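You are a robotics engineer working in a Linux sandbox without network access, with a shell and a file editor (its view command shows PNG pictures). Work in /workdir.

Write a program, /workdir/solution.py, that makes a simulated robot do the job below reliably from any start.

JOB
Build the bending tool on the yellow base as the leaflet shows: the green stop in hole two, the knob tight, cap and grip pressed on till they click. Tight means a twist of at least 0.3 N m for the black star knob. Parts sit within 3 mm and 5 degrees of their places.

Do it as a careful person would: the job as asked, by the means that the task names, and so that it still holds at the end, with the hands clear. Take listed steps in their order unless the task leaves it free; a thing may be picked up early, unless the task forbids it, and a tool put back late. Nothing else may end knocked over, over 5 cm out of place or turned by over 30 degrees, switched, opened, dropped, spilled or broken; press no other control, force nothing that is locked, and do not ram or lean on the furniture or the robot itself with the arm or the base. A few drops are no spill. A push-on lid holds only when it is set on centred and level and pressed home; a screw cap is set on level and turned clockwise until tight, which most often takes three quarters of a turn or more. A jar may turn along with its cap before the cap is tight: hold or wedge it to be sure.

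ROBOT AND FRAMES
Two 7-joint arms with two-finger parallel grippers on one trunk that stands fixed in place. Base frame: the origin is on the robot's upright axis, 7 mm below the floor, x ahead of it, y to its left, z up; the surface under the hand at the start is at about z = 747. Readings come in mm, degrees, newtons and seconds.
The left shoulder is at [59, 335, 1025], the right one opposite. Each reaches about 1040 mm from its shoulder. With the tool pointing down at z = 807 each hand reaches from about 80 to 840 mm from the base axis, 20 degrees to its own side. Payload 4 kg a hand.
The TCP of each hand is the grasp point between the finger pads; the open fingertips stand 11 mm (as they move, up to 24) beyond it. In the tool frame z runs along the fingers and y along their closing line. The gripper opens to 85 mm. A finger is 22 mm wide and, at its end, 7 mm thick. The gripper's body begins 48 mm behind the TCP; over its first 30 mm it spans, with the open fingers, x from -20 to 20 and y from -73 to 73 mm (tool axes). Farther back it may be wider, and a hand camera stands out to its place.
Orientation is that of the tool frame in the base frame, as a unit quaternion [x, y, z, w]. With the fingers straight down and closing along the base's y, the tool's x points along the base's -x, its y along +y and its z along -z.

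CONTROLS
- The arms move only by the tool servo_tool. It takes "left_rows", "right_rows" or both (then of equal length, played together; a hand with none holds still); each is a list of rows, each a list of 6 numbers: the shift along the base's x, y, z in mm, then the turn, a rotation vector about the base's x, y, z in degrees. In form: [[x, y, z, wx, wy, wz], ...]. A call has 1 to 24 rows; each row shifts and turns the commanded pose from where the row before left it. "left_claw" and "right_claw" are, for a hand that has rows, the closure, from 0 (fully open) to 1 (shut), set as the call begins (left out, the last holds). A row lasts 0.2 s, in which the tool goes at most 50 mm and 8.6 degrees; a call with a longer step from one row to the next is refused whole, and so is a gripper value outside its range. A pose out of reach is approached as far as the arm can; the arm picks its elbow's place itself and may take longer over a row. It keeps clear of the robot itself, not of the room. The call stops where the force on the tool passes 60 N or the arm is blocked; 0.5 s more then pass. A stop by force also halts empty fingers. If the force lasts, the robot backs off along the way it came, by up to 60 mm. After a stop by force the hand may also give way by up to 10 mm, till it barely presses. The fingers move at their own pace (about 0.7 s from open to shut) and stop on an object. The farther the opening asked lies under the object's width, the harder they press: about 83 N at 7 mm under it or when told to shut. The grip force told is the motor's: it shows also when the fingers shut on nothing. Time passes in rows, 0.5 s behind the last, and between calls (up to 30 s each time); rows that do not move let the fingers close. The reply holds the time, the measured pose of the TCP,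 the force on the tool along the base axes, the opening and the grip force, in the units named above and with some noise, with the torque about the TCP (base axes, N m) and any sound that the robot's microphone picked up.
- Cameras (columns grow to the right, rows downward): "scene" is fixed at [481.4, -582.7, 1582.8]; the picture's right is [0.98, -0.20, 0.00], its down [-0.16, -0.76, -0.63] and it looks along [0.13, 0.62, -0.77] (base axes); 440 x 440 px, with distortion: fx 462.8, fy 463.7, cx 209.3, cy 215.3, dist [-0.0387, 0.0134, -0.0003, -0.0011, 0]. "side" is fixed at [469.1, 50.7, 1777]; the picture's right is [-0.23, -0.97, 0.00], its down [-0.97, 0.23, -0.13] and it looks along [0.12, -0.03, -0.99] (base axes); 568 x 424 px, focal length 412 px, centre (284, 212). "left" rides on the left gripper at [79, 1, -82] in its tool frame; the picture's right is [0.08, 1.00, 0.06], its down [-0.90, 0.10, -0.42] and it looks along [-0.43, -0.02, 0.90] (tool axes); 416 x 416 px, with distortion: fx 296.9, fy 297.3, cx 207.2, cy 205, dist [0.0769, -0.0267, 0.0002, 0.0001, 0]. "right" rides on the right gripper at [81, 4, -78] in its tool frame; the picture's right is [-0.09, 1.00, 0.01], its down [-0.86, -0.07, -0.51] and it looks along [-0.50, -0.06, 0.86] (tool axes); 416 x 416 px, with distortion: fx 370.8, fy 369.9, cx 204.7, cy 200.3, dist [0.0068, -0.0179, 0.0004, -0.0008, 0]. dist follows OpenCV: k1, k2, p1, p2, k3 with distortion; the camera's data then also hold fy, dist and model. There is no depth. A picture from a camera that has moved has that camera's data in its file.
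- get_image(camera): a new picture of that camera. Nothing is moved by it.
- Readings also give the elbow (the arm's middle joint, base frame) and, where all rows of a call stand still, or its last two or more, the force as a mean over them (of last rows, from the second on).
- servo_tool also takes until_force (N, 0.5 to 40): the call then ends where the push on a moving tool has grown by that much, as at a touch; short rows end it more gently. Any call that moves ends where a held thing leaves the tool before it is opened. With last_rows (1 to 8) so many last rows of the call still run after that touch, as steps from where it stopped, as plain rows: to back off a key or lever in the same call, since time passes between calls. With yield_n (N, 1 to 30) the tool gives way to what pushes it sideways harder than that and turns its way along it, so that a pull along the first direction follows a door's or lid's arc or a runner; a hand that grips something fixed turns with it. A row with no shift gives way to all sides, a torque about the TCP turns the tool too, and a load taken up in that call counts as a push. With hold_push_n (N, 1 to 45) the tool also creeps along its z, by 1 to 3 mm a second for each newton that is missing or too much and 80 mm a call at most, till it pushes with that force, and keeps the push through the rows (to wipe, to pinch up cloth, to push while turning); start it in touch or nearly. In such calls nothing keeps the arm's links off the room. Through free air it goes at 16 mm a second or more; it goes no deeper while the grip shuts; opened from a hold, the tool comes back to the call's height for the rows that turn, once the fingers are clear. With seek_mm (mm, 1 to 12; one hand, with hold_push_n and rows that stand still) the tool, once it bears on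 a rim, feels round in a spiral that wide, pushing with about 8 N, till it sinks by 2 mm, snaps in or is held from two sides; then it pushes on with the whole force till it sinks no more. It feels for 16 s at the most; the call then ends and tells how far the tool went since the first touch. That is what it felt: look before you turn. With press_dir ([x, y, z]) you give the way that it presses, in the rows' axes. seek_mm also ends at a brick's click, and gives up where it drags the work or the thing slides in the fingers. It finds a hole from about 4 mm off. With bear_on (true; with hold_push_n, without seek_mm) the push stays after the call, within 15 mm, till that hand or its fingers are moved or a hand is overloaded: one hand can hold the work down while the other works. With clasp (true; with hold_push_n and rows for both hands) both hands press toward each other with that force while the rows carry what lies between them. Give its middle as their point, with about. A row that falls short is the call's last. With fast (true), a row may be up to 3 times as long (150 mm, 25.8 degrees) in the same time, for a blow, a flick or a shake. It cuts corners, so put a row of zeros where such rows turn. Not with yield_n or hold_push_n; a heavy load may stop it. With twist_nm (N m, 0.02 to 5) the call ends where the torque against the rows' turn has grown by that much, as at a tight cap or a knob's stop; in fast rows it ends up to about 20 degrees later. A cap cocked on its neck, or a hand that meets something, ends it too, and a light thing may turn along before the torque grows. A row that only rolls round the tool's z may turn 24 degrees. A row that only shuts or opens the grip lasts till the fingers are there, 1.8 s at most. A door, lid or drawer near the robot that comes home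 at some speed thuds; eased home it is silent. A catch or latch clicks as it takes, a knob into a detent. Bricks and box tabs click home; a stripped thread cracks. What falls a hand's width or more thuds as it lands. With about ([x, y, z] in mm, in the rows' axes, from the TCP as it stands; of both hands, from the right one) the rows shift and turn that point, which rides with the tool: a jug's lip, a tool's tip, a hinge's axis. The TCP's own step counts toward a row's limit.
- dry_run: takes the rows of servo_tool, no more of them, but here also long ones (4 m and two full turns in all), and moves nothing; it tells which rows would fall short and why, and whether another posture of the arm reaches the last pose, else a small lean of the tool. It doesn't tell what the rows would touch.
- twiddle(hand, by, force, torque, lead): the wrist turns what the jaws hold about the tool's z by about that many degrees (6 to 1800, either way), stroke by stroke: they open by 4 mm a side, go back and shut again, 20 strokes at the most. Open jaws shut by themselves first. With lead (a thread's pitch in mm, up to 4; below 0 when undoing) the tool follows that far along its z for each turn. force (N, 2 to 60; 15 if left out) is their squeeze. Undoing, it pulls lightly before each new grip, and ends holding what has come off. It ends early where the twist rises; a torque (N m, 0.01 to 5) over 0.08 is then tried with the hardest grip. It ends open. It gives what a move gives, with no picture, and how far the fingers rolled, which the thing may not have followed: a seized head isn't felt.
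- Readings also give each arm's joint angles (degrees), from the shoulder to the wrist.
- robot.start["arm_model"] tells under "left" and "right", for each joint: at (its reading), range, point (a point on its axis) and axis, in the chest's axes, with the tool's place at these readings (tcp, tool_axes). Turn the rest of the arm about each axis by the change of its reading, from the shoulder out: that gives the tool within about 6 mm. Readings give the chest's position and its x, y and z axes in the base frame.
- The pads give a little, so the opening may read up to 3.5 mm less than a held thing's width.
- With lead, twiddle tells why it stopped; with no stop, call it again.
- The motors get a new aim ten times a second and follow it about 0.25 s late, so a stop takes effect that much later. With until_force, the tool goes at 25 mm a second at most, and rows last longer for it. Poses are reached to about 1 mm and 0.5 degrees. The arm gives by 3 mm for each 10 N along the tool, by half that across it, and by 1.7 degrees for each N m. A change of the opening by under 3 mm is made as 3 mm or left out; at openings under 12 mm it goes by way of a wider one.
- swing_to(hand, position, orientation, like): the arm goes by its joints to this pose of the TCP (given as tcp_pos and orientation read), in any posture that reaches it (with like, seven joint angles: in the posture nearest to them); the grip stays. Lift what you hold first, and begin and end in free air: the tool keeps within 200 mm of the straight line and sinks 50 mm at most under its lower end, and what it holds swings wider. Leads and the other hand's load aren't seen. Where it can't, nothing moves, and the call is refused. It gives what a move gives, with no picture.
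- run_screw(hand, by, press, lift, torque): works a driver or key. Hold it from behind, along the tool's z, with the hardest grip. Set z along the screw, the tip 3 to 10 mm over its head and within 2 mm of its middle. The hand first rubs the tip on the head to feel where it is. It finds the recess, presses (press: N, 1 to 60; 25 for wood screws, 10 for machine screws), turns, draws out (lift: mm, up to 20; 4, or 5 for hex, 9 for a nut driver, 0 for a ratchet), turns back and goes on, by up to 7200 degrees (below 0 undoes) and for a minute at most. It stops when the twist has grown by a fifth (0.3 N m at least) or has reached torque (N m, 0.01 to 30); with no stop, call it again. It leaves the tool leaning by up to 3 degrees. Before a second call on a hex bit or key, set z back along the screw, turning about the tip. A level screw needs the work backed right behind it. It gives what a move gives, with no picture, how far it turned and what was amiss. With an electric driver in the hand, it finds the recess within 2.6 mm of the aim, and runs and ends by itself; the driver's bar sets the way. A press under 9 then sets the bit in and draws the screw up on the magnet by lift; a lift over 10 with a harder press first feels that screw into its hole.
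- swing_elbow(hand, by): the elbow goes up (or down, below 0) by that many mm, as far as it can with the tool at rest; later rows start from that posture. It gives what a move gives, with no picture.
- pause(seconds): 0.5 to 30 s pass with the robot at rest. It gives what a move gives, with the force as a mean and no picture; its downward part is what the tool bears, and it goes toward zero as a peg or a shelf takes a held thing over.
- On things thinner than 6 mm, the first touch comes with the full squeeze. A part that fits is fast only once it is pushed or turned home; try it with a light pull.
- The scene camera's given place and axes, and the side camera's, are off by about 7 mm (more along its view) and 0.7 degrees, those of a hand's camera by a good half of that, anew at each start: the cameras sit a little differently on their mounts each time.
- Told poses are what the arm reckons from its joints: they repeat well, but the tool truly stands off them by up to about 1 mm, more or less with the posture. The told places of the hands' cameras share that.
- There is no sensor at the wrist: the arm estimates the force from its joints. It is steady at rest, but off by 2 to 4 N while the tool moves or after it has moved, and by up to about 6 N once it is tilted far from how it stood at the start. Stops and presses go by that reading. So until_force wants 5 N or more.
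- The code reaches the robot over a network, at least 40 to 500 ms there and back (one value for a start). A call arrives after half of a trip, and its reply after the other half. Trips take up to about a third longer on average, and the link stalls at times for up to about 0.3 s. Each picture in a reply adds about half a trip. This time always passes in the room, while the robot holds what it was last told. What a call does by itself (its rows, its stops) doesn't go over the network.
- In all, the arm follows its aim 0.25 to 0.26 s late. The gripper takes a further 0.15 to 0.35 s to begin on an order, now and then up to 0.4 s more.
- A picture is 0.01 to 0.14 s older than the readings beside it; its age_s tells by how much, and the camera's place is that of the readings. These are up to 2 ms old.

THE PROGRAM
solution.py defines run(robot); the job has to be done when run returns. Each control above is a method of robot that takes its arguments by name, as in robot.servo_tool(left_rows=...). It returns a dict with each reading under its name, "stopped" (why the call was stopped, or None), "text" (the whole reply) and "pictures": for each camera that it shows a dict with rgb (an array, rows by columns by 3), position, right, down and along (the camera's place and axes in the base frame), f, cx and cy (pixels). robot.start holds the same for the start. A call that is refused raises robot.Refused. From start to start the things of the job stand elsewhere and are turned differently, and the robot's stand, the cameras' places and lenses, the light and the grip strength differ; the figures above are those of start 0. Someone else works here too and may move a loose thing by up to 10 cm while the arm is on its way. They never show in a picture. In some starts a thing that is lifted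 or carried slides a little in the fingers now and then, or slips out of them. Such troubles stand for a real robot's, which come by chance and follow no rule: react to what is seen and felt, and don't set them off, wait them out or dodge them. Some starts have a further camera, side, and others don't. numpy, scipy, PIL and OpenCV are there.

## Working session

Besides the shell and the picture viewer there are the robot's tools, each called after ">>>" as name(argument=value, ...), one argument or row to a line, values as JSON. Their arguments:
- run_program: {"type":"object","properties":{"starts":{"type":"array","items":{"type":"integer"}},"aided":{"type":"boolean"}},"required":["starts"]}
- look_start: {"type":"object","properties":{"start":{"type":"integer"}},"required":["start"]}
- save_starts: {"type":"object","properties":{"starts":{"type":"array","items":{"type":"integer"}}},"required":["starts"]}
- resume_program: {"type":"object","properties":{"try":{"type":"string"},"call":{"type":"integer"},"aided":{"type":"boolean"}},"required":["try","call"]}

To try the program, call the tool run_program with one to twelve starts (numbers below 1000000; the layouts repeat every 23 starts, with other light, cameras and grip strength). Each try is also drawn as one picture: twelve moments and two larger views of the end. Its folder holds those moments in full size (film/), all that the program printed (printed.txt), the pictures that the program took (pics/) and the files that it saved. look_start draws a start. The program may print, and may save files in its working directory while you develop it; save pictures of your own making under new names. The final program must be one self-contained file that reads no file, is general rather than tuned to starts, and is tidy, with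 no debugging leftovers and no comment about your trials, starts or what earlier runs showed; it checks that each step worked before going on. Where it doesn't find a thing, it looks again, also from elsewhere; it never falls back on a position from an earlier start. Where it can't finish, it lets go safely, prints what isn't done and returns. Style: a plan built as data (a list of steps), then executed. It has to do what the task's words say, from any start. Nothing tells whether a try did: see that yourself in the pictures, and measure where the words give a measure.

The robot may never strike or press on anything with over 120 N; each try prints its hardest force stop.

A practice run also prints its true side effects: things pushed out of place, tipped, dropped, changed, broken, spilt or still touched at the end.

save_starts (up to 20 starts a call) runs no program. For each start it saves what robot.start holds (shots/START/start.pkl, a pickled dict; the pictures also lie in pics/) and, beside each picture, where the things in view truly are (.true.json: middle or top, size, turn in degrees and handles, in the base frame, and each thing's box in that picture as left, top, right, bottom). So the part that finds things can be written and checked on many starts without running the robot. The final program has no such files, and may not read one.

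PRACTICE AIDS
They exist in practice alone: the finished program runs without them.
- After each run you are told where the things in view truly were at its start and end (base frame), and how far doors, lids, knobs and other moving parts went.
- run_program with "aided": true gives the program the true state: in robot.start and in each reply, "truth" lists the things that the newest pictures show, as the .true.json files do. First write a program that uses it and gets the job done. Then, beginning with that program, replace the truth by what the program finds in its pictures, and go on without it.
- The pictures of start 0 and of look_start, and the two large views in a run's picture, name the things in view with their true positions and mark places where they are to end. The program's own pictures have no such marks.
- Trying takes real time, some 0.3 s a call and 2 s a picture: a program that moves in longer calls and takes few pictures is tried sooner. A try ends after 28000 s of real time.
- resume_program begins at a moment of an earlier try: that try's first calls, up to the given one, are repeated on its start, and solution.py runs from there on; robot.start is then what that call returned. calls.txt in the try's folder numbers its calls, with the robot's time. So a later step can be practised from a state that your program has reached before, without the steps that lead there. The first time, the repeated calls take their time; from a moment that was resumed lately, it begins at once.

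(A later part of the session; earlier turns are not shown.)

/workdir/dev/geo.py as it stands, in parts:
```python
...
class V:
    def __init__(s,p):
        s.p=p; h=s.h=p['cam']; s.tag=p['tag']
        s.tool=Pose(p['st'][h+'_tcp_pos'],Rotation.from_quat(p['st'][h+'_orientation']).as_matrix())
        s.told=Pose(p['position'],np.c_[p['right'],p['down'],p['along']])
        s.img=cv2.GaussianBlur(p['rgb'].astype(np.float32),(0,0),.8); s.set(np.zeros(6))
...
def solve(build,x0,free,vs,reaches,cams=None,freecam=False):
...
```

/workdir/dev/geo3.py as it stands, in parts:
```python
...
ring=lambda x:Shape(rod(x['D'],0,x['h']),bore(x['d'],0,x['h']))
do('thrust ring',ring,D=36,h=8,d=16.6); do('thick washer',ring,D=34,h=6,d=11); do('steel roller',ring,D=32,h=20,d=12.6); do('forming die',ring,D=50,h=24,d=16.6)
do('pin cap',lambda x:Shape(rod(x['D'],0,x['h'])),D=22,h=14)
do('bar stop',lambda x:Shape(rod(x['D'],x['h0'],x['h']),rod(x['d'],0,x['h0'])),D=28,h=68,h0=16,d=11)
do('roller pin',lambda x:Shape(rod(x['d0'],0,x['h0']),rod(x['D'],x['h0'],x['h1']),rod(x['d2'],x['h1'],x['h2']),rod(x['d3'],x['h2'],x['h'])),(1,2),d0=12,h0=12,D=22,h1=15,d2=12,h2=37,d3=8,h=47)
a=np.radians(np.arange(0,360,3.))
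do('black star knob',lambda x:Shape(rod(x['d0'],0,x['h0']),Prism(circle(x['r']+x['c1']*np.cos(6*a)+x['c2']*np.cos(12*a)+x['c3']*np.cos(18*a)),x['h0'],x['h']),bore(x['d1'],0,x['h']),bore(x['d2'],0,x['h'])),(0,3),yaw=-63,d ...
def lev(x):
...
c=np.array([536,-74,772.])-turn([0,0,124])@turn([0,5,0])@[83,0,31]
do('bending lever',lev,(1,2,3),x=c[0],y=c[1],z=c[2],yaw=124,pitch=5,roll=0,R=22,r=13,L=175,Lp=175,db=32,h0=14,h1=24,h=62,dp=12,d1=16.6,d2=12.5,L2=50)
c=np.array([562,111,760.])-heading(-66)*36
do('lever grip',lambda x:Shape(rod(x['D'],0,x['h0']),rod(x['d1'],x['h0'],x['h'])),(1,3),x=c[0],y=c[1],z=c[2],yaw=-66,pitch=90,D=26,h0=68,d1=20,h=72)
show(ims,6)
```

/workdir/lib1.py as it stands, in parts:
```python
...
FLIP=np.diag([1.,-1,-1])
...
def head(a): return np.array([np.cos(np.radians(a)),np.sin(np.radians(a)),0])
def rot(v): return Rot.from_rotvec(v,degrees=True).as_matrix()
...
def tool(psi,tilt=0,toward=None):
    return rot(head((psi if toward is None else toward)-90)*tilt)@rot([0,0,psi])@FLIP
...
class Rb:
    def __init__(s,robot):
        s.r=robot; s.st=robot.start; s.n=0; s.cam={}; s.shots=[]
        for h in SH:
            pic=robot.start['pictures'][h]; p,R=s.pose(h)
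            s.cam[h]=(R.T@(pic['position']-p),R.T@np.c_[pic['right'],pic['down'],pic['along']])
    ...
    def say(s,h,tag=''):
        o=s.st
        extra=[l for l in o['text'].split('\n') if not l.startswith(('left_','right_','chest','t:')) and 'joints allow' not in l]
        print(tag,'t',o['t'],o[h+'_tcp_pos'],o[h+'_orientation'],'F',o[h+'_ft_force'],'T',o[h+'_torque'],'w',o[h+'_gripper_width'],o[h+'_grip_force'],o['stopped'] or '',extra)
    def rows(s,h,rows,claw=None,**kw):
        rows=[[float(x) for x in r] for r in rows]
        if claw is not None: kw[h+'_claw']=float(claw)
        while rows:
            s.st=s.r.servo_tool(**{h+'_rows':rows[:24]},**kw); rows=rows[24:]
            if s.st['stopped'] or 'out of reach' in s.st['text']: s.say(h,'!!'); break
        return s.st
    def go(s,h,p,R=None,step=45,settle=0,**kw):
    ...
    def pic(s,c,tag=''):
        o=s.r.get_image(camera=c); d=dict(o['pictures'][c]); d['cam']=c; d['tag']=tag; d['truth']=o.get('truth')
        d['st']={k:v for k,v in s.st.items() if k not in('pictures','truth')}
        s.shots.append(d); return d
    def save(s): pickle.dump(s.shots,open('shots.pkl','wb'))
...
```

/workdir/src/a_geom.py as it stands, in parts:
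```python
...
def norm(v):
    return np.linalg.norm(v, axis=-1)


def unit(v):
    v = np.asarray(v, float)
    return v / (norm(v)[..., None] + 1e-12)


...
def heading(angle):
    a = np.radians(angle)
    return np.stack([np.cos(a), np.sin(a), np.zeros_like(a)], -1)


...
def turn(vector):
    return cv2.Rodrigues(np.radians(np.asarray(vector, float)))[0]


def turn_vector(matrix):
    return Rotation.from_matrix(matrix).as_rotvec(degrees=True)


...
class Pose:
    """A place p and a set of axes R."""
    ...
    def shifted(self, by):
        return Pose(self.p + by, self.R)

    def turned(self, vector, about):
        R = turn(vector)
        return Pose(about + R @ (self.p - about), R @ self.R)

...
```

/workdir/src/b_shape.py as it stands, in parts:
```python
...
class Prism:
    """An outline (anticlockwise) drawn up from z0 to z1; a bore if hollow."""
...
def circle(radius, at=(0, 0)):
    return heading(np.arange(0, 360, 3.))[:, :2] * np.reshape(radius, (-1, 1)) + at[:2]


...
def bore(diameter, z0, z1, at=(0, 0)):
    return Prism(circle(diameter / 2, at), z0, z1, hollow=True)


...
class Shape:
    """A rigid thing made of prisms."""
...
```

View /workdir/pics/m.png

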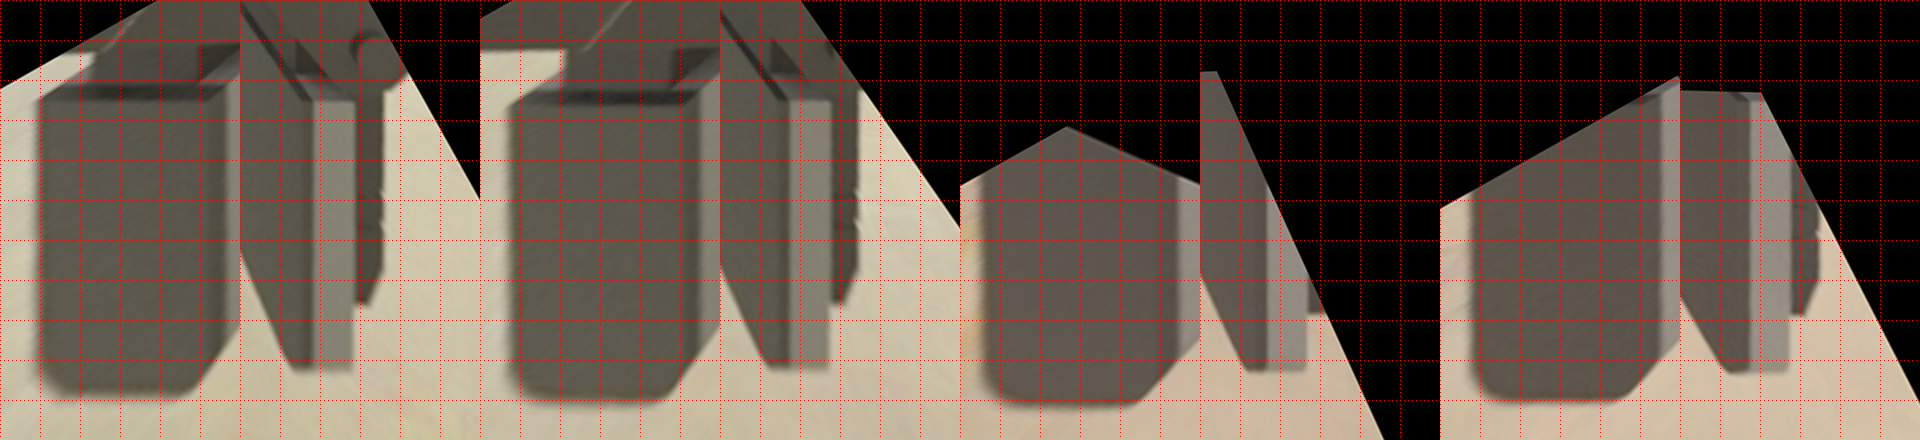

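```bash
cd /workdir; cat > src/c_parts.py <<'E'


# ---------------------------------------------------------------- the kit, at its nominal size

PLATE, SHOULDER, POST_TOP = 20, 74, 94.5
HOLES = {number: 55 * heading(angle) for number, angle in ((1, 150), (2, 190), (3, 230))}
BOLTS = [60 * heading(angle) for angle in (105, 45, -60)]
LEVER_TOP, ROLLER_SEAT, SPIGOT, SPIGOT_TOP = 22, 52, 175, 62


def lever_outline():
    ends = np.vstack([circle(22), circle(13, (SPIGOT, 0))]).astype(np.float32)
    return cv2.convexHull(ends)[:, 0].astype(float)


SHAPES = {
    'base': Shape(rod(150, 0, PLATE), rod(16, PLATE, SHOULDER), rod(9, SHOULDER, POST_TOP),
                  *(bore(11.4, 0, PLATE, at) for at in HOLES.values()),
                  *(rod(17.8, PLATE, PLATE + 1.5, at) for at in BOLTS),
                  *(rod(14.4, PLATE + 1.5, PLATE + 6, at) for at in BOLTS)),
    'ring': Shape(rod(36, 0, 8), bore(16.2, 0, 8)),
    'lever': Shape(rod(36, 0, 14), Prism(lever_outline(), 14, LEVER_TOP),
                   rod(12, LEVER_TOP, SPIGOT_TOP, (SPIGOT, 0), bevel=0.6),
                   bore(15.8, 0, LEVER_TOP), bore(11.8, 14, LEVER_TOP, (ROLLER_SEAT, 0))),
    'die': Shape(rod(50, 0, 6.5), rod(44, 6.5, 17.5), rod(50, 17.5, 24), bore(15.6, 0, 24)),
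    'washer': Shape(rod(34, 0, 6), bore(10.4, 0, 6)),
    'knob': Shape(rod(23.5, 0, 12.5), Prism(circle(18.4 + 2.45 * np.cos(np.radians(np.arange(0, 360, 3) * 6))), 12.5, 24),
                  bore(17, 0, 24), bore(10, 0, 24)),
    'pin': Shape(rod(12, 0, 14), rod(22, 14, 17), rod(12, 17, 37.5), rod(7.6, 37.5, 47)),
    'roller': Shape(rod(32, 0, 20), bore(11.8, 0, 20)),
    'cap': Shape(rod(22, 0, 14, bevel=0.6)),
    'grip': Shape(rod(25.8, 0, 68.3), rod(19, 68.3, 72)),
    'stop': Shape(rod(11.6, 0, 14), rod(28, 14, 68, bevel=0.4)),
}
E
cat > src/d_view.py <<'E'


# ---------------------------------------------------------------- pictures

def fingertip(opening):
    """How far the fingertips stand beyond the TCP at this opening."""
    return np.sqrt(57.15 ** 2 - (opening / 2 - 5.5) ** 2) - 33.2


def pads(opening):
    """The finger pads as a body in the tool frame."""
    corners = [(fingertip(opening) - 4, -7, -90), (fingertip(opening) - 4, 7, 0)]
    outline = np.vstack([4 * heading(a + np.arange(0, 91, 15.))[:, :2] + (u, v) for u, v, a in corners]
                        + [[fingertip(opening) - 37.5, v] for v in (11, -11)])
    shape = Shape(Prism(outline, opening / 2, opening / 2 + 6.5, bevel=0),
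                  Prism(outline, -opening / 2 - 6.5, -opening / 2, bevel=0))
    return Body('pads', Pose(R=np.c_[UP, X, Y]), 1.0, shape)


class Body:
    """A shape with a pose and a size."""

    def __init__(self, name, pose, scale, shape=None):
        self.name, self.pose, self.scale = name, pose, scale
        self.shape = shape or SHAPES[name]

    def at(self, pose):
        return Body(self.name, pose, self.scale, self.shape)

    def point(self, local):
        return self.pose(np.asarray(local, float) * self.scale)

    def local(self, points):
        return self.pose.inv()(points) / self.scale

    def edges(self, eye):
        points, ways = self.shape.edges(self.local(eye))
        return self.point(points), ways @ self.pose.R.T

    def hides(self, points, eye):
        return self.shape.hides(self.local(points), self.local(eye))


class Camera:
    """A hand's camera: where it is told to sit on the tool, and where it was found to sit."""

    def __init__(self, picture, tool):
        self.told = self.mount = tool.inv() @ camera_pose(picture)


def camera_pose(picture):
    axes = np.c_[picture['right'], picture['down'], picture['along']]
    return Pose(picture['position'], Rotation.from_matrix(axes).as_matrix())


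class View:
    """A picture from a hand's camera, freed of its distortion."""

    def __init__(self, picture, camera, opening):
        self.camera, self.opening = camera, opening
        self.tool = camera_pose(picture) @ camera.told.inv()
        self.focal = np.array([picture['f'], picture.get('fy', picture['f'])])
        self.middle = np.array([picture['cx'], picture['cy']])
        self.size = np.array(picture['rgb'].shape[1::-1])
        lens = np.array([[self.focal[0], 0, self.middle[0]], [0, self.focal[1], self.middle[1]], [0, 0, 1]])
        u, v = cv2.initUndistortRectifyMap(lens, np.array(picture.get('dist', np.zeros(5)), float), None, lens,
                                           tuple(self.size), cv2.CV_32FC1)
        straight = cv2.remap(np.float32(picture['rgb']), u, v, cv2.INTER_CUBIC, borderMode=cv2.BORDER_REPLICATE)
        self.rgb = cv2.GaussianBlur(np.clip(straight, 0, 255), (0, 0), 0.8)
        self.framed = (np.minimum(u, v) > 2) & (u < self.size[0] - 3) & (v < self.size[1] - 3)
        self.framed[[0, -1]] = self.framed[:, [0, -1]] = False
        self.mask_fingers()

    @property
    def pose(self):
        return self.tool @ self.camera.mount

    def pixels(self, in_camera):
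        return in_camera[..., :2] / np.maximum(in_camera[..., 2:], 1) * self.focal + self.middle

    def project(self, points):
        return self.pixels(self.pose.inv()(points))

    def read(self, layer, uv):
        index = np.clip(uv + 0.5, 0, self.size - 1).astype(np.int32)
        return layer[index[..., 1], index[..., 0]]

    def mask_fingers(self, margin=1.2):
        clear = self.framed.astype(np.uint8)
        half, tip = self.opening / 2, fingertip(self.opening)
        boxes = (((-11, 11), (half, half + 6.5), (tip - 38, tip)),
                 ((-8, 8), (half + 6, half + 14), (tip - 45, tip - 4)),
                 ((-20, 20), (min(half + 4, 20), max(half + 25, 62)), (-70, tip - 40)),
                 ((-36, 36), (0, 45), (-80, -56)))
        for side, box in itertools.product((1, -1), boxes):
            corners = np.array(list(itertools.product(*(np.array(box) + [-margin, margin])))) * [1, side, 1]
            cv2.fillConvexPoly(clear, cv2.convexHull(np.int32(np.rint(self.project(self.tool(corners))))), 0)
        self.clear = clear.astype(bool)

    def find_edges(self, points, ways, reach, mask):
        """For each edge point: how many pixels off the picture's edge lies, how sure that is, and how
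        the pixel moves across the edge as the point moves."""
        pose = self.pose
        q = pose.inv()(points)
        uv = self.pixels(q)
        along = unit(self.project(points + 0.1 * ways) - uv)
        across = along[:, ::-1] * [1, -1]
        steps = np.arange(-reach - 1, reach + 1.01, 0.5)
        profile = 0
        for side in (-1, 0, 1):
            at = np.float32((uv + side * along)[:, None] + across[:, None] * steps[:, None])
            profile += cv2.remap(self.rgb, at[..., 0], at[..., 1], cv2.INTER_LINEAR, borderMode=cv2.BORDER_REPLICATE) / 3
        slope = norm(profile[:, 2:] - profile[:, :-2]) / (norm(profile.mean(1))[:, None] + 30)
        before, peak, after, steps = slope[:, :-2], slope[:, 1:-1], slope[:, 2:], steps[2:-2]
        merit = peak * np.exp(-(steps / reach) ** 2) * (peak >= before) * (peak >= after) * self.read(mask, at[:, 2:-2])
        best = np.arange(len(uv)), merit.argmax(1)
        before, peak, after = before[best], peak[best], after[best]
        offset = steps[best[1]] + np.clip(0.25 * (before - after) / np.minimum(before - 2 * peak + after, -1e-6), -1, 1)
        weight = peak ** 2 / (peak ** 2 + 0.035 ** 2) * (merit[best] > 0) * self.read(mask, uv)
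        gain = across * self.focal / np.maximum(q[:, 2:], 1)
        gain = np.c_[gain, -np.sum(gain * q[:, :2], 1) / np.maximum(q[:, 2], 1)]
        return offset, weight, gain @ pose.R.T
E
cat > src/e_fit.py <<'E'


# ---------------------------------------------------------------- fitting shapes to pictures

def visible_edges(body, view, others=()):
    eye = view.pose.p
    points, ways = body.edges(eye)
    seen = view.read(view.framed, view.project(points))
    for other in others:
        seen[seen] = ~other.hides(points[seen], eye)
    return points[seen], ways[seen]


def robust_step(rows, offsets, weights, spread, drift, reach):
    """The step that best explains the offsets; drift is the way already gone, spread its likely size."""
    rows, offsets, weights = np.vstack(rows), np.concatenate(offsets), np.concatenate(weights)
    prior = 1 / np.maximum(spread, 1e-5) ** 2
    step = np.zeros(rows.shape[1])
    for width in np.array([1, 0.5, 0.3, 0.25]) * reach:
        weighted = rows.T * (weights / (1 + ((offsets - rows @ step) / width) ** 2))
        step = np.linalg.solve(weighted @ rows + np.diag(prior), weighted @ offsets - prior * drift)
    return step


def fit(body, views, shift, tilt=(0, 0, 0), others=(), reaches=(5, 4, 3, 2.5), frame=None):
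    """Moves the body until its edges lie on those in the views. shift and tilt are how far it is likely
    to be off along and about the axes of the frame. Gives the body and the share of its edges found."""
    frame = frame or body.pose
    drift, share = np.zeros(6), 0.0
    for reach in reaches:
        rows, offsets, weights, count = [], [], [], 0
        pivot = frame(drift[:3])
        for view in views:
            points, ways = visible_edges(body, view, others)
            if len(points):
                offset, weight, gain = view.find_edges(points, ways, reach, view.clear)
                rows.append(np.c_[gain @ frame.R, np.radians(np.cross(points - pivot, gain)) @ frame.R])
                offsets.append(offset)
                weights.append(weight)
                count += view.read(view.clear, view.project(points)).sum()
        if count < 10:
            return body, 0.0
        step = robust_step(rows, offsets, weights, np.r_[shift, tilt], drift, reach)
        drift += step
        body = body.at(body.pose.turned(frame.R @ step[3:], pivot).shifted(frame.R @ step[:3]))
        left = np.concatenate(offsets) - np.vstack(rows) @ step
        share = np.sum(np.concatenate(weights) * np.exp(-(left / 1.2) ** 2)) / count
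    return body, share


def calibrate(base, views, reaches):
    """Fits the base's pose and size, and with them the cameras' mounts, to the base and the fingers."""
    cameras = list(dict.fromkeys(view.camera for view in views))
    spread = np.r_[50, 50, 50, 30, 0.1, np.tile([5, 5, 5, 0.6, 0.6, 0.6], len(cameras)), np.full(3 * len(views), 0.25)]
    first_view = 5 + 6 * len(cameras)
    drift = np.zeros(len(spread))
    for reach in reaches:
        rows, offsets, weights = [], [], []
        for k, view in enumerate(views):
            fingers = pads(view.opening)
            mount, own = 5 + 6 * cameras.index(view.camera), first_view + 3 * k
            for body, mask in ((base, view.clear), (fingers.at(view.tool @ fingers.pose), view.framed)):
                points, ways = visible_edges(body, view)
                if len(points) < 10:
                    continue
                offset, weight, gain = view.find_edges(points, ways, reach, mask)
                row = np.zeros((len(points), len(spread)))
                row[:, mount:mount + 3] = -gain @ view.tool.R
                row[:, mount + 3:mount + 6] = -np.radians(np.cross(points - view.tool.p, gain)) @ view.tool.R
                if body is base:
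                    arm = points - base.pose.p
                    row[:, :3] = row[:, own:own + 3] = gain
                    row[:, 3], row[:, 4] = np.radians(np.cross(arm, gain)[:, 2]), np.sum(arm * gain, 1)
                rows.append(row)
                offsets.append(offset)
                weights.append(weight if body is base else weight * 0.2)
        step = robust_step(rows, offsets, weights, spread, drift, reach)
        drift[:first_view] += step[:first_view]
        base = Body('base', base.pose.turned(step[3] * UP, base.pose.p).shifted(step[:3]), base.scale * (1 + step[4]))
        for camera, change in zip(cameras, step[5:first_view].reshape(-1, 6)):
            camera.mount = Pose(change[:3], turn(change[3:])) @ camera.mount
        for view in views:
            view.mask_fingers()
    return base
E
cat > dev/common.py <<'E'
import glob,pickle,sys,time
for f in sorted(glob.glob('/workdir/src/*.py')): exec(compile(open(f).read(),f,'exec'))
np.set_printoptions(precision=2,suppress=True,linewidth=200)
NAMES={'bar stop':'stop','thrust ring':'ring','bending lever':'lever','forming die':'die','thick washer':'washer','roller pin':'pin','steel roller':'roller','black star knob':'knob','pin cap':'cap','lever grip':'grip'}
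def tcp(st,h): return Pose(st[h+'_tcp_pos'],Rotation.from_quat(st[h+'_orientation']).as_matrix())
def draw(bodies,v,size=330,pad=8,gamma=.7):
    if not isinstance(bodies,list): bodies=[bodies]
    uvs=[v.project(b.edges(v.pose.p)[0]) for b in bodies]
    if pad is None: c=v.size/2; k=size/v.size[0]
    else: uv=np.clip(np.vstack(uvs),0,416); c=(uv.max(0)+uv.min(0))/2; k=size/(np.ptp(uv,axis=0).max()+2*pad)
    M=np.array([[k,0,size/2-k*c[0]],[0,k,size/2-k*c[1]]]); im=cv2.warpAffine((255*(v.rgb/255.)**gamma).astype(np.uint8),M,(size,size),flags=cv2.INTER_CUBIC)
    for uv,col in zip(uvs,itertools.cycle([(255,0,255),(0,255,255),(0,255,0)])):
        for q,ok in zip((uv-c)*k+size/2,v.read(v.clear,uv)): cv2.circle(im,tuple(int(x) for x in np.clip(np.rint(q),-9999,9999)),0 if pad is None else 1,col if ok else (90,90,255),-1)
    return im
def show(ims,cols,f='/workdir/pics/m.png'):
    ims=ims+[ims[0]*0]*(-len(ims)%cols)
    cv2.imwrite(f,np.vstack([np.hstack(ims[i:i+cols]) for i in range(0,len(ims),cols)])[...,::-1])
def label(im,t):
    im=np.ascontiguousarray(im); cv2.putText(im,t,(3,14),0,.45,(0,0,0),3); cv2.putText(im,t,(3,14),0,.45,(255,255,255),1); return im
def corr(c):
    d=c.mount@c.told.inv(); return np.r_[d.p,turn_vector(d.R)]
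E
cat > dev/t1.py <<'E'
exec(open('/workdir/dev/common.py').read())
S=pickle.load(open('/workdir/runs/007_start0/shots.pkl','rb')); st=pickle.load(open('/workdir/shots/0/start.pkl','rb'))
cams={h:Camera(st['pictures'][h],tcp(st,h)) for h in('left','right')}
V=[View(p,cams[p['cam']],85.3) for p in S if p['tag']=='base']
t=time.time()
b=calibrate(Body('base',Pose([695,6,745],turn([0,0,-75])),1.02),V,(24,24,16,12,8,6,4,3,2.5,2.5))
print(time.time()-t,b.pose.p,b.pose.yaw,b.scale,[corr(c) for c in cams.values()])
ims=[]
for v in (V[0],V[-1]):
    f=pads(85.3); im=draw([b,f.at(v.tool@f.pose)],v,700,None); ims.append(im)
show(ims,2)
E
python3 dev/t1.py
```

```text
0.6585171222686768 [691.69   3.99 747.02] -76.1331351611843 1.0046054719414401 [array([-0.67,  0.69, -4.87, -0.3 , -0.26, -0.16]), array([ 3.98, -0.44,  6.09,  0.29, -0.27, -0.3 ])]
```

View /workdir/pics/m.png

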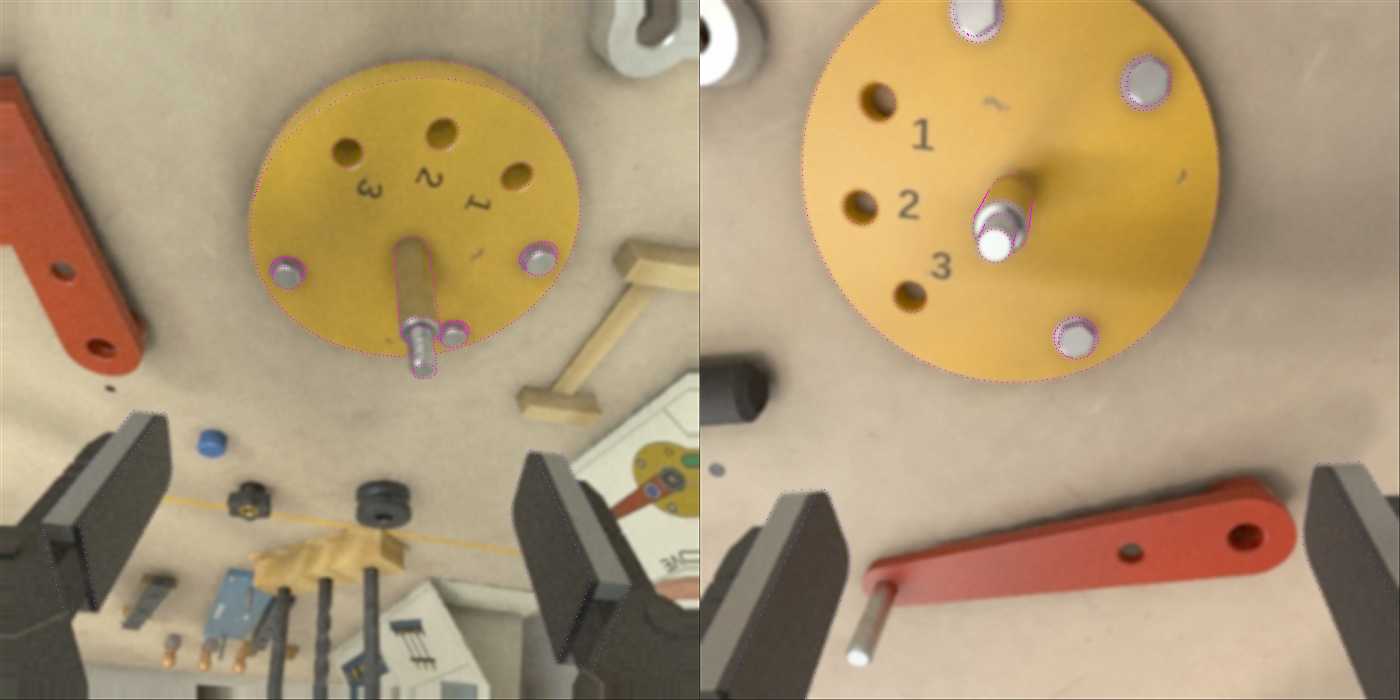

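```bash
cd /workdir; cat > dev/exp_lib.py <<'E'
B=np.array([691.7,3.9,747.3]); YAW=-76.15; Z=np.array([0,0,1.])
def tipz(w): return np.sqrt(57.15**2-(w/2-5.5)**2)-33.2
def exact(r,h,p,R,**kw):
    r.go(h,p,R,**kw)
    for _ in range(2):
        if np.linalg.norm(r.pose(h)[0]-p)>.25: r.go(h,p,R)
def claw(r,h,w): return r.rows(h,[np.zeros(6)],claw=np.clip(1-w/85,0,1))
def pick(r,h,c,w,R):
    # c: where the fingertip middle goes
    p=np.array(c)-R[:,2]*tipz(w)
    r.go(h,p+Z*110,R,claw=1-(w+20)/85); exact(r,h,p+Z*25,R); r.go(h,p,R,step=10,until_force=12); r.say(h,'at'); exact(r,h,p,R)
    claw(r,h,0); r.say(h,'shut'); q=r.pose(h)[0]; r.go(h,p+Z*20,R,step=8); r.go(h,p+Z*125,R,settle=2); r.say(h,'lifted'); r.pic(h,'held')
    return q
def lower(r,h,d,n=1,f=10,tag='lower'):
    for i in range(n):
        k=int(np.ceil(d/n/3)); r.rows(h,[[0,0,-d/n/k,0,0,0]]*k,until_force=f); r.say(h,tag)
def home(r,h): r.go(h,[380,420 if h=='left' else -420,1000],tool(0))
E
cat lib1.py dev/exp_lib.py > solution.py; cat >> solution.py <<'E'
def run(robot):
    r=Rb(robot)
    home(r,'right'); r.go('left',[400,150,1000],tool(0))
    for c in (.1,.25,.4,.5,.6,.7,.8,.9,1,.9,.7,.5): r.rows('left',[np.zeros(6)],claw=c); print(c,r.st['left_gripper_width'],r.st['t'])
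    r.view('right',[410,150,1080],380,-90,5,850,'hand'); r.go('left',[400,150,1000],tool(90)); r.pic('right','hand'); home(r,'right')
    for w in (85,35,0):
        r.go('left',[400,250,790],tool(0),claw=1-w/85); r.rows('left',[np.zeros(6)]*2); r.say('left','free')
        r.rows('left',[[0,0,-1.6,0,0,0]]*24,until_force=6); r.say('left','touch'); r.st=robot.pause(seconds=1); r.say('left','pause')
    h='left'; r.go(h,[400,250,900],tool(0))
    q=pick(r,h,[707.3,258.4,754.5],36,tool(8)); off=q-[707.3,258.4,755.3]; print('off',off)
    R=tool(-25); p=B+Z*(off[2]+100); r.go(h,p+Z*20,R); exact(r,h,p,R); r.say(h,'hover'); r.pic(h,'hover')
    lower(r,h,20); lower(r,h,60,4); r.pic(h,'down'); r.pic('scene'); claw(r,h,55); r.say(h,'open'); r.go(h,p+Z*30,R); r.pic(h,'after'); home(r,h)
    h='right'; L=rot([0,0,123.75])@rot([0,4.6,0]); o=np.array([584.1,-144.4,748.6])
    for G in (rot([0,0,0])@FLIP,rot([0,0,180])@FLIP): print(arm(h,o+L@[65,0,35],L@G),arm(h,B+rot([0,0,YAW])@[65,0,135],rot([0,0,YAW])@G))
    G=FLIP; q=pick(r,h,o+L@[65,0,9],37,L@G); off=L.T@(q-o); print('off',off)
    Ry=rot([0,0,YAW]); R=Ry@G; p=B+Z*100+Ry@off; r.go(h,[520,-150,920],R); r.go(h,p+Z*20,R); exact(r,h,p,R); r.say(h,'hover'); r.pic(h,'hover')
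    r.view('left',B+Z*100+Ry@[30,0,0],230,160,25,850,'lever')
    r.save()
E
```

```text
(no output)
```

>>> run_program(
  starts=[0],
  aided=true,
)

```text
start 0: the program ran to its end; ended at 141 s after 86 calls; force stops 0; side effects: bn lever is still touched; picture: runs/008_start0/film.png
truly, at the start (base frame, mm): bar stop middle [656.0, 155.0, 781.0], turned 162.0 degrees; thrust ring middle [707.0, 258.0, 759.0], turned -24.0 degrees; bending lever middle [536.0, -74.0, 772.0], turned 124.0 degrees; forming die middle [841.0, -236.0, 759.0], turned 95.0 degrees; thick washer middle [533.0, 235.0, 758.0], turned 81.0 degrees; roller pin middle [464.0, 133.0, 770.0], turned -91.0 degrees; steel roller middle [707.0, 120.0, 757.0], turned -69.0 degrees; black star knob middle [737.0, -292.0, 759.0], turned -63.0 degrees; pin cap middle [678.0, -232.0, 754.0], turned -154.0 degrees; lever grip middle [562.0, 111.0, 760.0], turned -66.0 degrees; pin holder middle [620.0, 247.0, 755.0], turned -82.0 degrees
truly, at the end (base frame, mm): bar stop middle [656.0, 155.0, 781.0], turned 162.0 degrees; thrust ring middle [692.0, 3.0, 771.0], turned -57.0 degrees; bending lever middle [712.0, -77.0, 878.0], turned -76.0 degrees; forming die middle [841.0, -236.0, 759.0], turned 95.0 degrees; thick washer middle [533.0, 235.0, 758.0], turned 81.0 degrees; roller pin middle [464.0, 133.0, 770.0], turned -91.0 degrees; steel roller middle [707.0, 120.0, 757.0], turned -69.0 degrees; black star knob middle [737.0, -292.0, 759.0], turned -63.0 degrees; pin cap middle [678.0, -232.0, 754.0], turned -154.0 degrees; lever grip middle [562.0, 111.0, 760.0], turned -66.0 degrees; lever rest middle [836.0, 4.0, 756.0], turned -69.0 degrees; pin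 holder middle [620.0, 247.0, 755.0], turned -82.0 degrees; bending tool leaflet middle [981.0, 105.0, 879.0], turned -76.0 degrees; plain baluster middle [892.0, -334.0, 838.0], turned -24.0 degrees; twisted baluster middle [868.0, -387.0, 838.0], turned -24.0 degrees; bar stand middle [868.0, -387.0, 762.0], turned -24.0 degrees
was asked; the commanded pose now lies on the row's line, as far along as the tool got ["stopped in row 14 (left hand): the force on the tool changed by as much as was asked; the commanded pose now lies on the row's line, as far along as the tool got"]
pause t 64.3 [399.6, 249.7, 771.2] [1.0, 0.002, 0.003, 0.004] F [1.0, 0.2, 0.0] T [-0.01, 0.24, -0.02] w 0.0 60.1  []
at t 72.4 [707.3, 259.2, 777.0] [0.998, 0.069, 0.003, 0.0] F [1.2, 0.0, 1.4] T [0.06, 0.3, 0.08] w 56.4 0.0  []
shut t 76.4 [706.9, 259.2, 777.8] [0.998, 0.068, 0.002, 0.003] F [0.5, 0.4, -0.7] T [-0.07, 0.19, -0.06] w 36.0 81.9  []
lifted t 79.3 [707.2, 258.3, 902.3] [0.997, 0.071, 0.001, 0.001] F [0.5, 0.1, -1.7] T [-0.02, 0.14, 0.08] w 36.0 82.7  []
off [-0.4  0.8 22.5]
hover t 84.2 [691.8, 3.8, 869.6] [0.976, -0.216, -0.003, -0.001] F [-0.2, 0.0, -1.1] T [-0.1, 0.11, 0.01] w 36.0 83.0  []
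lower t 86.5 [691.6, 3.9, 849.3] [0.976, -0.216, -0.003, -0.001] F [1.0, -0.1, -0.8] T [0.06, 0.27, -0.04] w 36.0 82.2  []
lower t 88.2 [691.5, 3.8, 834.2] [0.976, -0.216, -0.003, -0.001] F [-0.6, -0.6, -1.4] T [0.14, 0.09, 0.07] w 36.0 82.9  []
lower t 89.8 [691.3, 3.5, 819.0] [0.976, -0.216, -0.003, -0.001] F [0.2, -1.0, -2.3] T [0.03, 0.11, 0.0] w 36.0 82.9  []
lower t 91.5 [691.4, 3.6, 804.3] [0.976, -0.216, -0.003, -0.001] F [2.0, -0.4, -1.2] T [0.12, 0.36, 0.07] w 36.0 83.1  []
lower t 93.1 [691.3, 3.4, 793.0] [0.977, -0.215, -0.001, 0.0] F [-2.8, 0.8, 3.0] T [0.13, 0.23, 0.08] w 36.0 82.4  []
open t 95.2 [691.2, 3.4, 793.0] [0.977, -0.215, -0.001, 0.0] F [0.0, -0.7, 0.4] T [0.12, 0.15, 0.0] w 54.7 0.2  []
(np.float64(547.5272367602948), np.float64(53.961597572223624), np.float64(66.1774761400468)) (np.float64(723.963381518931), np.float64(92.72420578458417), np.float64(-104.27326807548717))
(np.float64(547.5272367602948), np.float64(53.961597572223624), np.float64(-113.82252385995322)) (np.float64(723.963381518931), np.float64(92.72420578458417), np.float64(75.72673192451283))
at t 109.7 [546.4, -87.7, 774.5] [0.47, 0.882, -0.022, 0.034] F [-0.5, 0.9, 0.8] T [-0.25, -0.09, 0.01] w 57.3 0.2  []
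shut t 115.1 [546.3, -88.2, 773.7] [0.474, 0.88, -0.02, 0.035] F [0.2, 0.1, -0.4] T [-0.09, 0.01, -0.11] w 38.4 80.2  []
lifted t 119.0 [547.1, -88.6, 899.2] [0.47, 0.882, -0.017, 0.035] F [0.0, -0.6, -5.4] T [-0.18, 0.07, -0.12] w 37.9 80.3  []
off [65.4979902   0.20650425 30.45095459]
hover t 130.9 [707.9, -59.7, 877.4] [0.785, -0.619, 0.0, 0.004] F [0.4, -0.1, -4.9] T [-0.12, 0.12, -0.04] w 37.9 80.2  []
```

```bash
cd /workdir; head -22 runs/008_start0/printed.txt | cut -c1-150; python3 - <<'E'
exec(open('/workdir/dev/common.py').read())
S=pickle.load(open('/workdir/runs/008_start0/shots.pkl','rb')); st=pickle.load(open('/workdir/shots/0/start.pkl','rb'))
cams={h:Camera(st['pictures'][h],tcp(st,h)) for h in('left','right')}
c=cams['right']; c.mount=Pose([3.98,-.44,6.09],turn([.29,-.27,-.3]))@c.told
ims=[]
for k,p in enumerate(S[:2]):
    v=View(p,c,85); T=tcp(p['st'],'left'); a,z=np.meshgrid(np.arange(-140,140,.5),np.arange(-250,30,.5))
    P=np.stack([a,a*0,z] if k==0 else [a*0,a,z],-1); uv=np.float32(v.project(T(P)))
    im=(255*(cv2.remap(v.rgb,uv[...,0],uv[...,1],cv2.INTER_LINEAR)/255)**.6).astype(np.uint8); im[20::40,::4]=(255,0,0); im[::4,::40]=(255,0,0); ims.append(im)
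top=np.hstack(ims); 
rest=[cv2.resize(p['rgb'],(280,280),interpolation=cv2.INTER_AREA) for p in S[2:]]
rest=np.vstack([np.hstack(rest[:4]),np.hstack(rest[4:8])])
cv2.imwrite('/workdir/pics/m.png',np.vstack([top,rest])[...,::-1])
E
```

```text
0.1 76.4 11.3
0.25 64.4 12.6
0.4 51.2 14.0
0.5 42.4 15.3
0.6 34.4 16.7
0.7 25.2 18.0
0.8 17.2 19.2
0.9 8.8 20.3
1 0.0 21.5
0.9 8.0 22.8
0.7 26.0 24.0
0.5 42.8 25.3
free t 42.4 [399.6, 250.2, 790.2] [1.0, 0.003, 0.001, -0.001] F [1.2, 0.2, 1.7] T [-0.07, 0.31, -0.02] w 85.3 0.0  []
!! t 47.8 [398.9, 250.5, 758.1] [1.0, 0.003, 0.001, -0.001] F [-0.5, 0.4, 1.5] T [-0.01, -0.02, 0.08] w 85.3 0.6 stopped in row 24 (left hand): the fo
touch t 47.8 [398.9, 250.5, 758.1] [1.0, 0.003, 0.001, -0.001] F [-0.5, 0.4, 1.5] T [-0.01, -0.02, 0.08] w 85.3 0.6 stopped in row 24 (left hand): the
pause t 49.4 [399.0, 250.4, 758.2] [1.0, 0.002, 0.001, -0.001] F [-0.8, 0.2, 0.8] T [0.0, -0.02, 0.08] w 85.3 0.5  []
free t 51.8 [400.5, 249.5, 789.4] [1.0, -0.003, -0.001, -0.001] F [0.7, 0.8, -1.1] T [-0.01, 0.12, 0.13] w 35.1 0.0  []
!! t 55.3 [400.7, 249.8, 770.3] [1.0, -0.003, -0.001, -0.001] F [-0.5, 0.1, 0.4] T [0.05, 0.06, -0.05] w 35.1 0.1 stopped in row 14 (left hand): the f
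touch t 55.3 [400.7, 249.8, 770.3] [1.0, -0.003, -0.001, -0.001] F [-0.5, 0.1, 0.4] T [0.05, 0.06, -0.05] w 35.1 0.1 stopped in row 14 (left hand): th
pause t 56.9 [400.8, 249.7, 770.3] [1.0, -0.003, -0.001, -0.001] F [-0.3, 0.1, 0.1] T [0.04, 0.07, -0.04] w 35.1 0.1  []
free t 59.3 [399.8, 250.2, 789.8] [1.0, 0.002, 0.003, 0.004] F [1.7, 0.9, -1.3] T [-0.14, 0.27, -0.06] w 0.0 59.8  []
!! t 62.7 [399.6, 249.7, 771.2] [1.0, 0.002, 0.003, 0.004] F [1.3, 0.0, 0.4] T [0.03, 0.24, -0.04] w 0.0 60.0 stopped in row 14 (left hand): the force
```

View /workdir/pics/m.png

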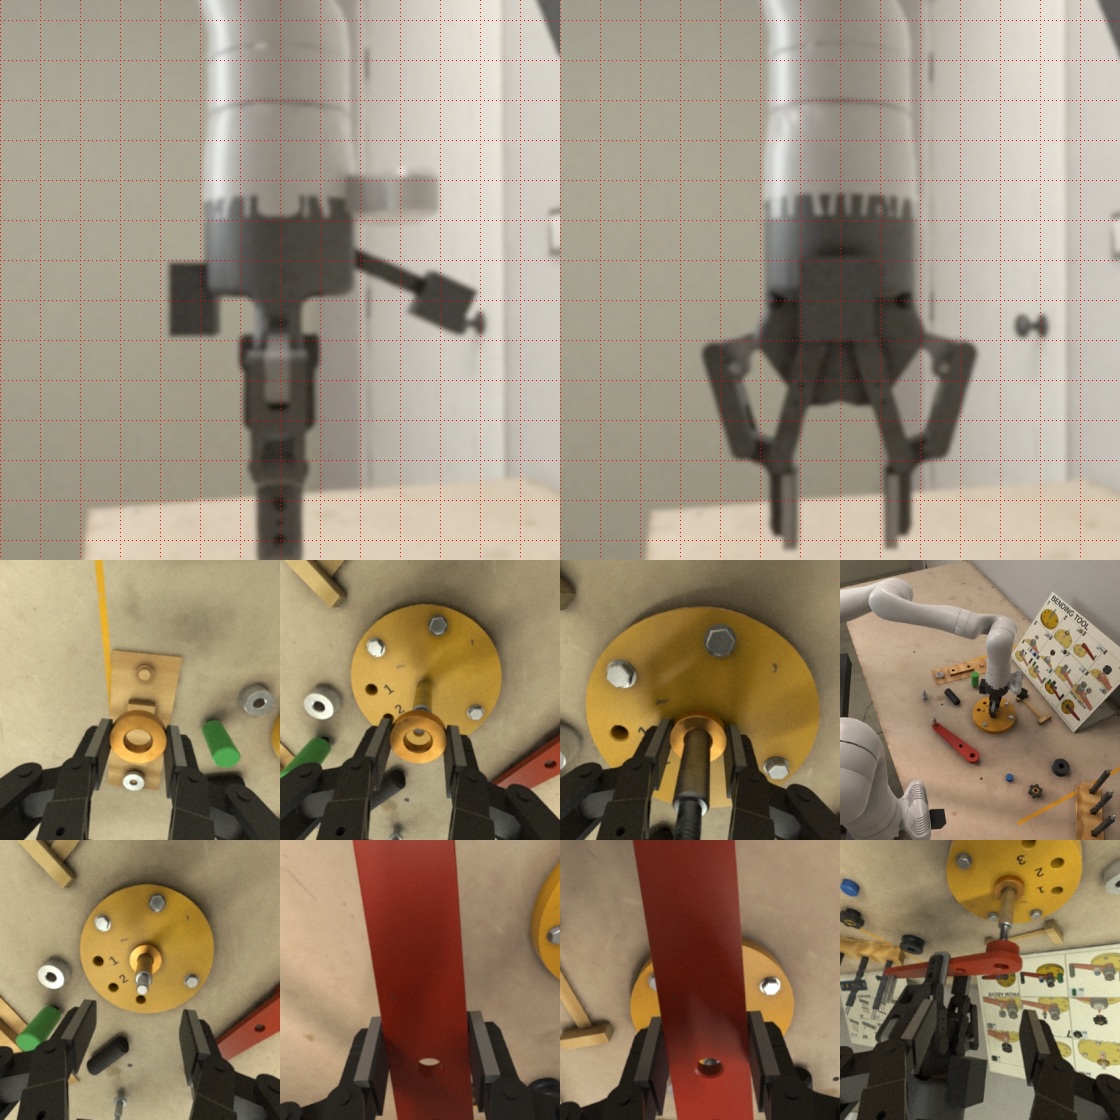

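```bash
cd /workdir
sed -i "s/print(tag,'t',o\['t'\].*/print(tag,o['t'],o[h+'_tcp_pos'],np.round(split(s.pose(h)[1])[1]),'F',o[h+'_ft_force'],'T',o[h+'_torque'],'w',o[h+'_gripper_width'],o[h+'_grip_force'],[e.replace('the force on the tool changed by as much as was asked; the commanded pose now lies on the row\\\\'s line, as far along as the tool got','force') for e in extra])/; s/if s.st\['stopped'\] or 'out of reach' in s.st\['text'\]: s.say(h,'!!'); break/if 'out of reach' in s.st['text']: s.say(h,'!!'); break\n            if s.st['stopped']: break/; s/pic=robot.start\['pictures'\]\[h\]; p,R/pic=robot.start['pictures'].get(h) or robot.get_image(camera=h)['pictures'][h]; p,R/" lib1.py
cat lib1.py dev/exp_lib.py > solution.py; cat >> solution.py <<'E'
def run(robot):
    r=Rb(robot); home(r,'left'); h='right'
    p,R=r.pose(h); lower(r,h,20); lower(r,h,56,4); claw(r,h,60); r.go(h,p+Z*20,R); r.pic(h,'after')
    R=tool(7,22); c=np.array([840.6,-235.7,747.3]); q=pick(r,h,c+Z*7+head(7)*2,50,R); off=q-c; print('off',off)
    S=rot([0,0,20]); R=S@R; p=B+Z*100+S@off; r.go(h,p+Z*20,R); exact(r,h,p,R); r.say(h,'hover'); r.pic(h,'hover')
    lower(r,h,20); lower(r,h,34,3); claw(r,h,70); r.go(h,p+Z*30,R); r.pic(h,'after'); home(r,h)
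    h='left'; R=tool(0); c=np.array([532.8,235.3,755.3]); r.go(h,[530,235,900],R); q=pick(r,h,c-Z*1,34,R); off=q-c; print('off',off)
    S=rot([0,0,-25]); R=S@R; p=B+Z*100+S@off; r.go(h,p+Z*20,R); exact(r,h,p,R); r.say(h,'hover'); r.pic(h,'hover')
    lower(r,h,30,3); claw(r,h,55); r.go(h,p+Z*30,R); r.pic(h,'after'); home(r,h)
    h='right'; R=tool(-3); c=np.array([737.3,-292.3,747.3]); r.go(h,[700,-280,900],R); q=pick(r,h,c+Z*8,37,R); off=q-c; print('off',off)
    S=rot([0,0,120]); R=S@R; p=B+Z*100+S@off; r.go(h,p+Z*20,R); exact(r,h,p,R); r.say(h,'hover'); r.pic(h,'hover')
    lower(r,h,15,1,6); r.pic(h)
    r.save()
E
tail -2 runs/008_start0/calls.txt
```

```text
85 141.0 s servo_tool
86 141.2 s get_image
```

>>> resume_program(
  try="008_start0",
  call=86,
  aided=true,
)

```text
start 0: the program ran to its end; ended at 256 s after 81 calls; force stops 0; side effects: bn knob is still touched; picture: runs/009_start0/film.png
truly, at the start (base frame, mm): bar stop middle [656.0, 155.0, 781.0], turned 162.0 degrees; thrust ring middle [707.0, 258.0, 759.0], turned -24.0 degrees; bending lever middle [536.0, -74.0, 772.0], turned 124.0 degrees; forming die middle [841.0, -236.0, 759.0], turned 95.0 degrees; thick washer middle [533.0, 235.0, 758.0], turned 81.0 degrees; roller pin middle [464.0, 133.0, 770.0], turned -91.0 degrees; steel roller middle [707.0, 120.0, 757.0], turned -69.0 degrees; black star knob middle [737.0, -292.0, 759.0], turned -63.0 degrees; pin cap middle [678.0, -232.0, 754.0], turned -154.0 degrees; lever grip middle [562.0, 111.0, 760.0], turned -66.0 degrees; pin holder middle [620.0, 247.0, 755.0], turned -82.0 degrees
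truly, at the end (base frame, mm): bar stop middle [656.0, 155.0, 781.0], turned 162.0 degrees; thrust ring middle [692.0, 4.0, 771.0], turned -57.0 degrees; bending lever middle [712.0, -77.0, 804.0], turned -76.0 degrees; forming die middle [692.0, 4.0, 809.0], turned 115.0 degrees; thick washer middle [691.0, 4.0, 824.0], turned 54.0 degrees; roller pin middle [464.0, 133.0, 770.0], turned -91.0 degrees; steel roller middle [707.0, 120.0, 757.0], turned -69.0 degrees; black star knob middle [692.0, 4.0, 847.0], turned 57.0 degrees; pin cap middle [678.0, -232.0, 754.0], turned -154.0 degrees; lever grip middle [562.0, 111.0, 760.0], turned -66.0 degrees; lever rest middle [836.0, 4.0, 756.0], turned -69.0 degrees; pin holder middle [620.0, 247.0, 755.0], turned -82.0 degrees; bending tool leaflet middle [981.0, 105.0, 879.0], turned -76.0 degrees; plain baluster middle [892.0, -334.0, 838.0], turned -24.0 degrees; twisted baluster middle [868.0, -387.0, 838.0], turned -24.0 degrees; bar stand middle [868.0, -387.0, 762.0], turned -24.0 degrees
lower 151.1 [707.8, -59.8, 857.0] -77.0 F [-0.6, 0.0, -4.7] T [-0.04, -0.02, 0.05] w 37.9 80.4 []
lower 152.8 [707.6, -59.5, 843.1] -77.0 F [0.2, -0.5, -5.0] T [0.05, 0.11, -0.03] w 37.9 80.5 []
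lower 154.4 [707.7, -59.6, 829.6] -77.0 F [-0.7, 0.4, -5.0] T [0.05, -0.02, 0.07] w 37.9 80.5 []
lower 156.1 [707.8, -59.7, 815.6] -77.0 F [-0.8, -1.2, -3.4] T [0.25, -0.02, 0.01] w 37.9 80.0 []
lower 157.7 [708.0, -59.9, 805.3] -76.0 F [-1.6, -2.1, 1.5] T [0.38, 0.07, 0.15] w 37.9 80.5 []
at 169.8 [835.6, -236.7, 773.0] 7.0 F [-0.2, 0.4, -0.3] T [-0.3, -0.03, -0.04] w 70.4 0.0 []
shut 174.3 [834.7, -236.6, 773.6] 7.0 F [0.0, 0.8, -0.3] T [-0.3, -0.04, -0.15] w 50.0 79.2 []
lifted 177.2 [834.7, -236.3, 898.0] 7.0 F [0.2, 1.6, -3.2] T [-0.42, -0.13, -0.28] w 50.0 80.1 []
off [-5.9 -0.9 26.3]
hover 182.5 [686.9, 0.9, 873.9] 27.0 F [0.8, 0.2, -3.4] T [-0.17, 0.15, 0.06] w 50.0 80.2 []
lower 184.8 [686.3, 1.5, 853.3] 27.0 F [0.6, 0.4, -2.5] T [-0.16, 0.05, 0.04] w 50.0 79.3 []
lower 186.2 [687.1, 1.5, 842.0] 27.0 F [0.2, 0.1, -2.4] T [-0.16, 0.06, 0.15] w 50.0 79.2 []
lower 187.7 [687.0, 1.7, 831.2] 27.0 F [0.3, 0.5, -1.9] T [-0.32, 0.02, 0.05] w 50.0 79.6 []
lower 189.1 [686.9, 1.4, 824.4] 27.0 F [-2.2, -1.1, 3.0] T [-0.18, 0.03, -0.02] w 50.0 79.8 []
at 204.8 [532.0, 234.9, 777.2] 0.0 F [0.7, 0.3, -0.4] T [-0.12, 0.19, 0.15] w 54.7 0.0 []
shut 208.9 [533.1, 235.4, 776.4] -0.0 F [1.5, -1.0, -0.9] T [0.14, 0.39, 0.07] w 33.6 82.5 []
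lifted 211.8 [532.4, 236.0, 902.2] 0.0 F [1.0, 0.2, -1.6] T [0.03, 0.33, 0.11] w 33.6 82.5 []
off [ 0.3  0.1 21.1]
hover 217.3 [692.2, 4.9, 868.3] -25.0 F [0.4, -0.9, -0.3] T [0.04, 0.21, -0.02] w 33.6 82.2 []
lower 219.0 [692.0, 3.9, 857.6] -25.0 F [-0.7, -1.8, -0.8] T [-0.14, -0.01, -0.08] w 33.6 82.6 []
lower 220.5 [692.0, 3.9, 848.4] -25.0 F [-0.1, -2.7, 0.4] T [-0.09, 0.13, 0.02] w 33.6 82.5 []
lower 221.9 [692.0, 4.0, 845.0] -25.0 F [-2.2, -2.1, 8.1] T [0.13, 0.25, 0.01] w 33.6 82.9 []
at 239.1 [736.9, -292.2, 778.5] -3.0 F [-0.5, -0.3, -1.2] T [-0.05, -0.09, -0.11] w 57.3 0.1 []
shut 243.7 [737.1, -291.9, 778.3] -3.0 F [-1.2, 0.3, 1.8] T [-0.26, 0.0, -0.29] w 37.7 79.5 []
lifted 247.4 [737.4, -292.2, 902.1] -3.0 F [-0.8, 0.1, -0.7] T [-0.11, -0.19, 0.02] w 37.7 79.5 []
off [-0.2  0.4 31. ]
hover 254.0 [691.5, 3.3, 877.9] 117.0 F [-0.3, -0.1, 0.0] T [-0.23, -0.02, -0.06] w 37.7 79.3 []
lower 255.8 [691.5, 3.8, 866.6] 117.0 F [-1.5, -0.3, 4.0] T [-0.01, -0.09, -0.02] w 37.7 79.3 []
```

```bash
cd /workdir; cat lib1.py dev/exp_lib.py > solution.py; cat >> solution.py <<'E'
def run(robot):
    r=Rb(robot); h='right'; p0,R0=r.pose(h)
    for stroke in range(10):
        for k in range(2):
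            o=r.rows(h,[[0,0,0,0,0,-15]]*8,hold_push_n=5,twist_nm=.6); r.say(h,'turn')
            if o['stopped']: break
        if o['stopped']: break
        claw(r,h,55); p,R=r.pose(h); r.rows(h,[[0,0,0,0,0,20]]*12); exact(r,h,np.r_[p0[:2],p[2]],R0); claw(r,h,0); r.say(h,'regrip')
    r.st=robot.pause(seconds=1); r.say(h,'pause'); r.pic(h)
    r.save()
E
tail -1 runs/009_start0/calls.txt
```

```text
167 256.0 s get_image
```

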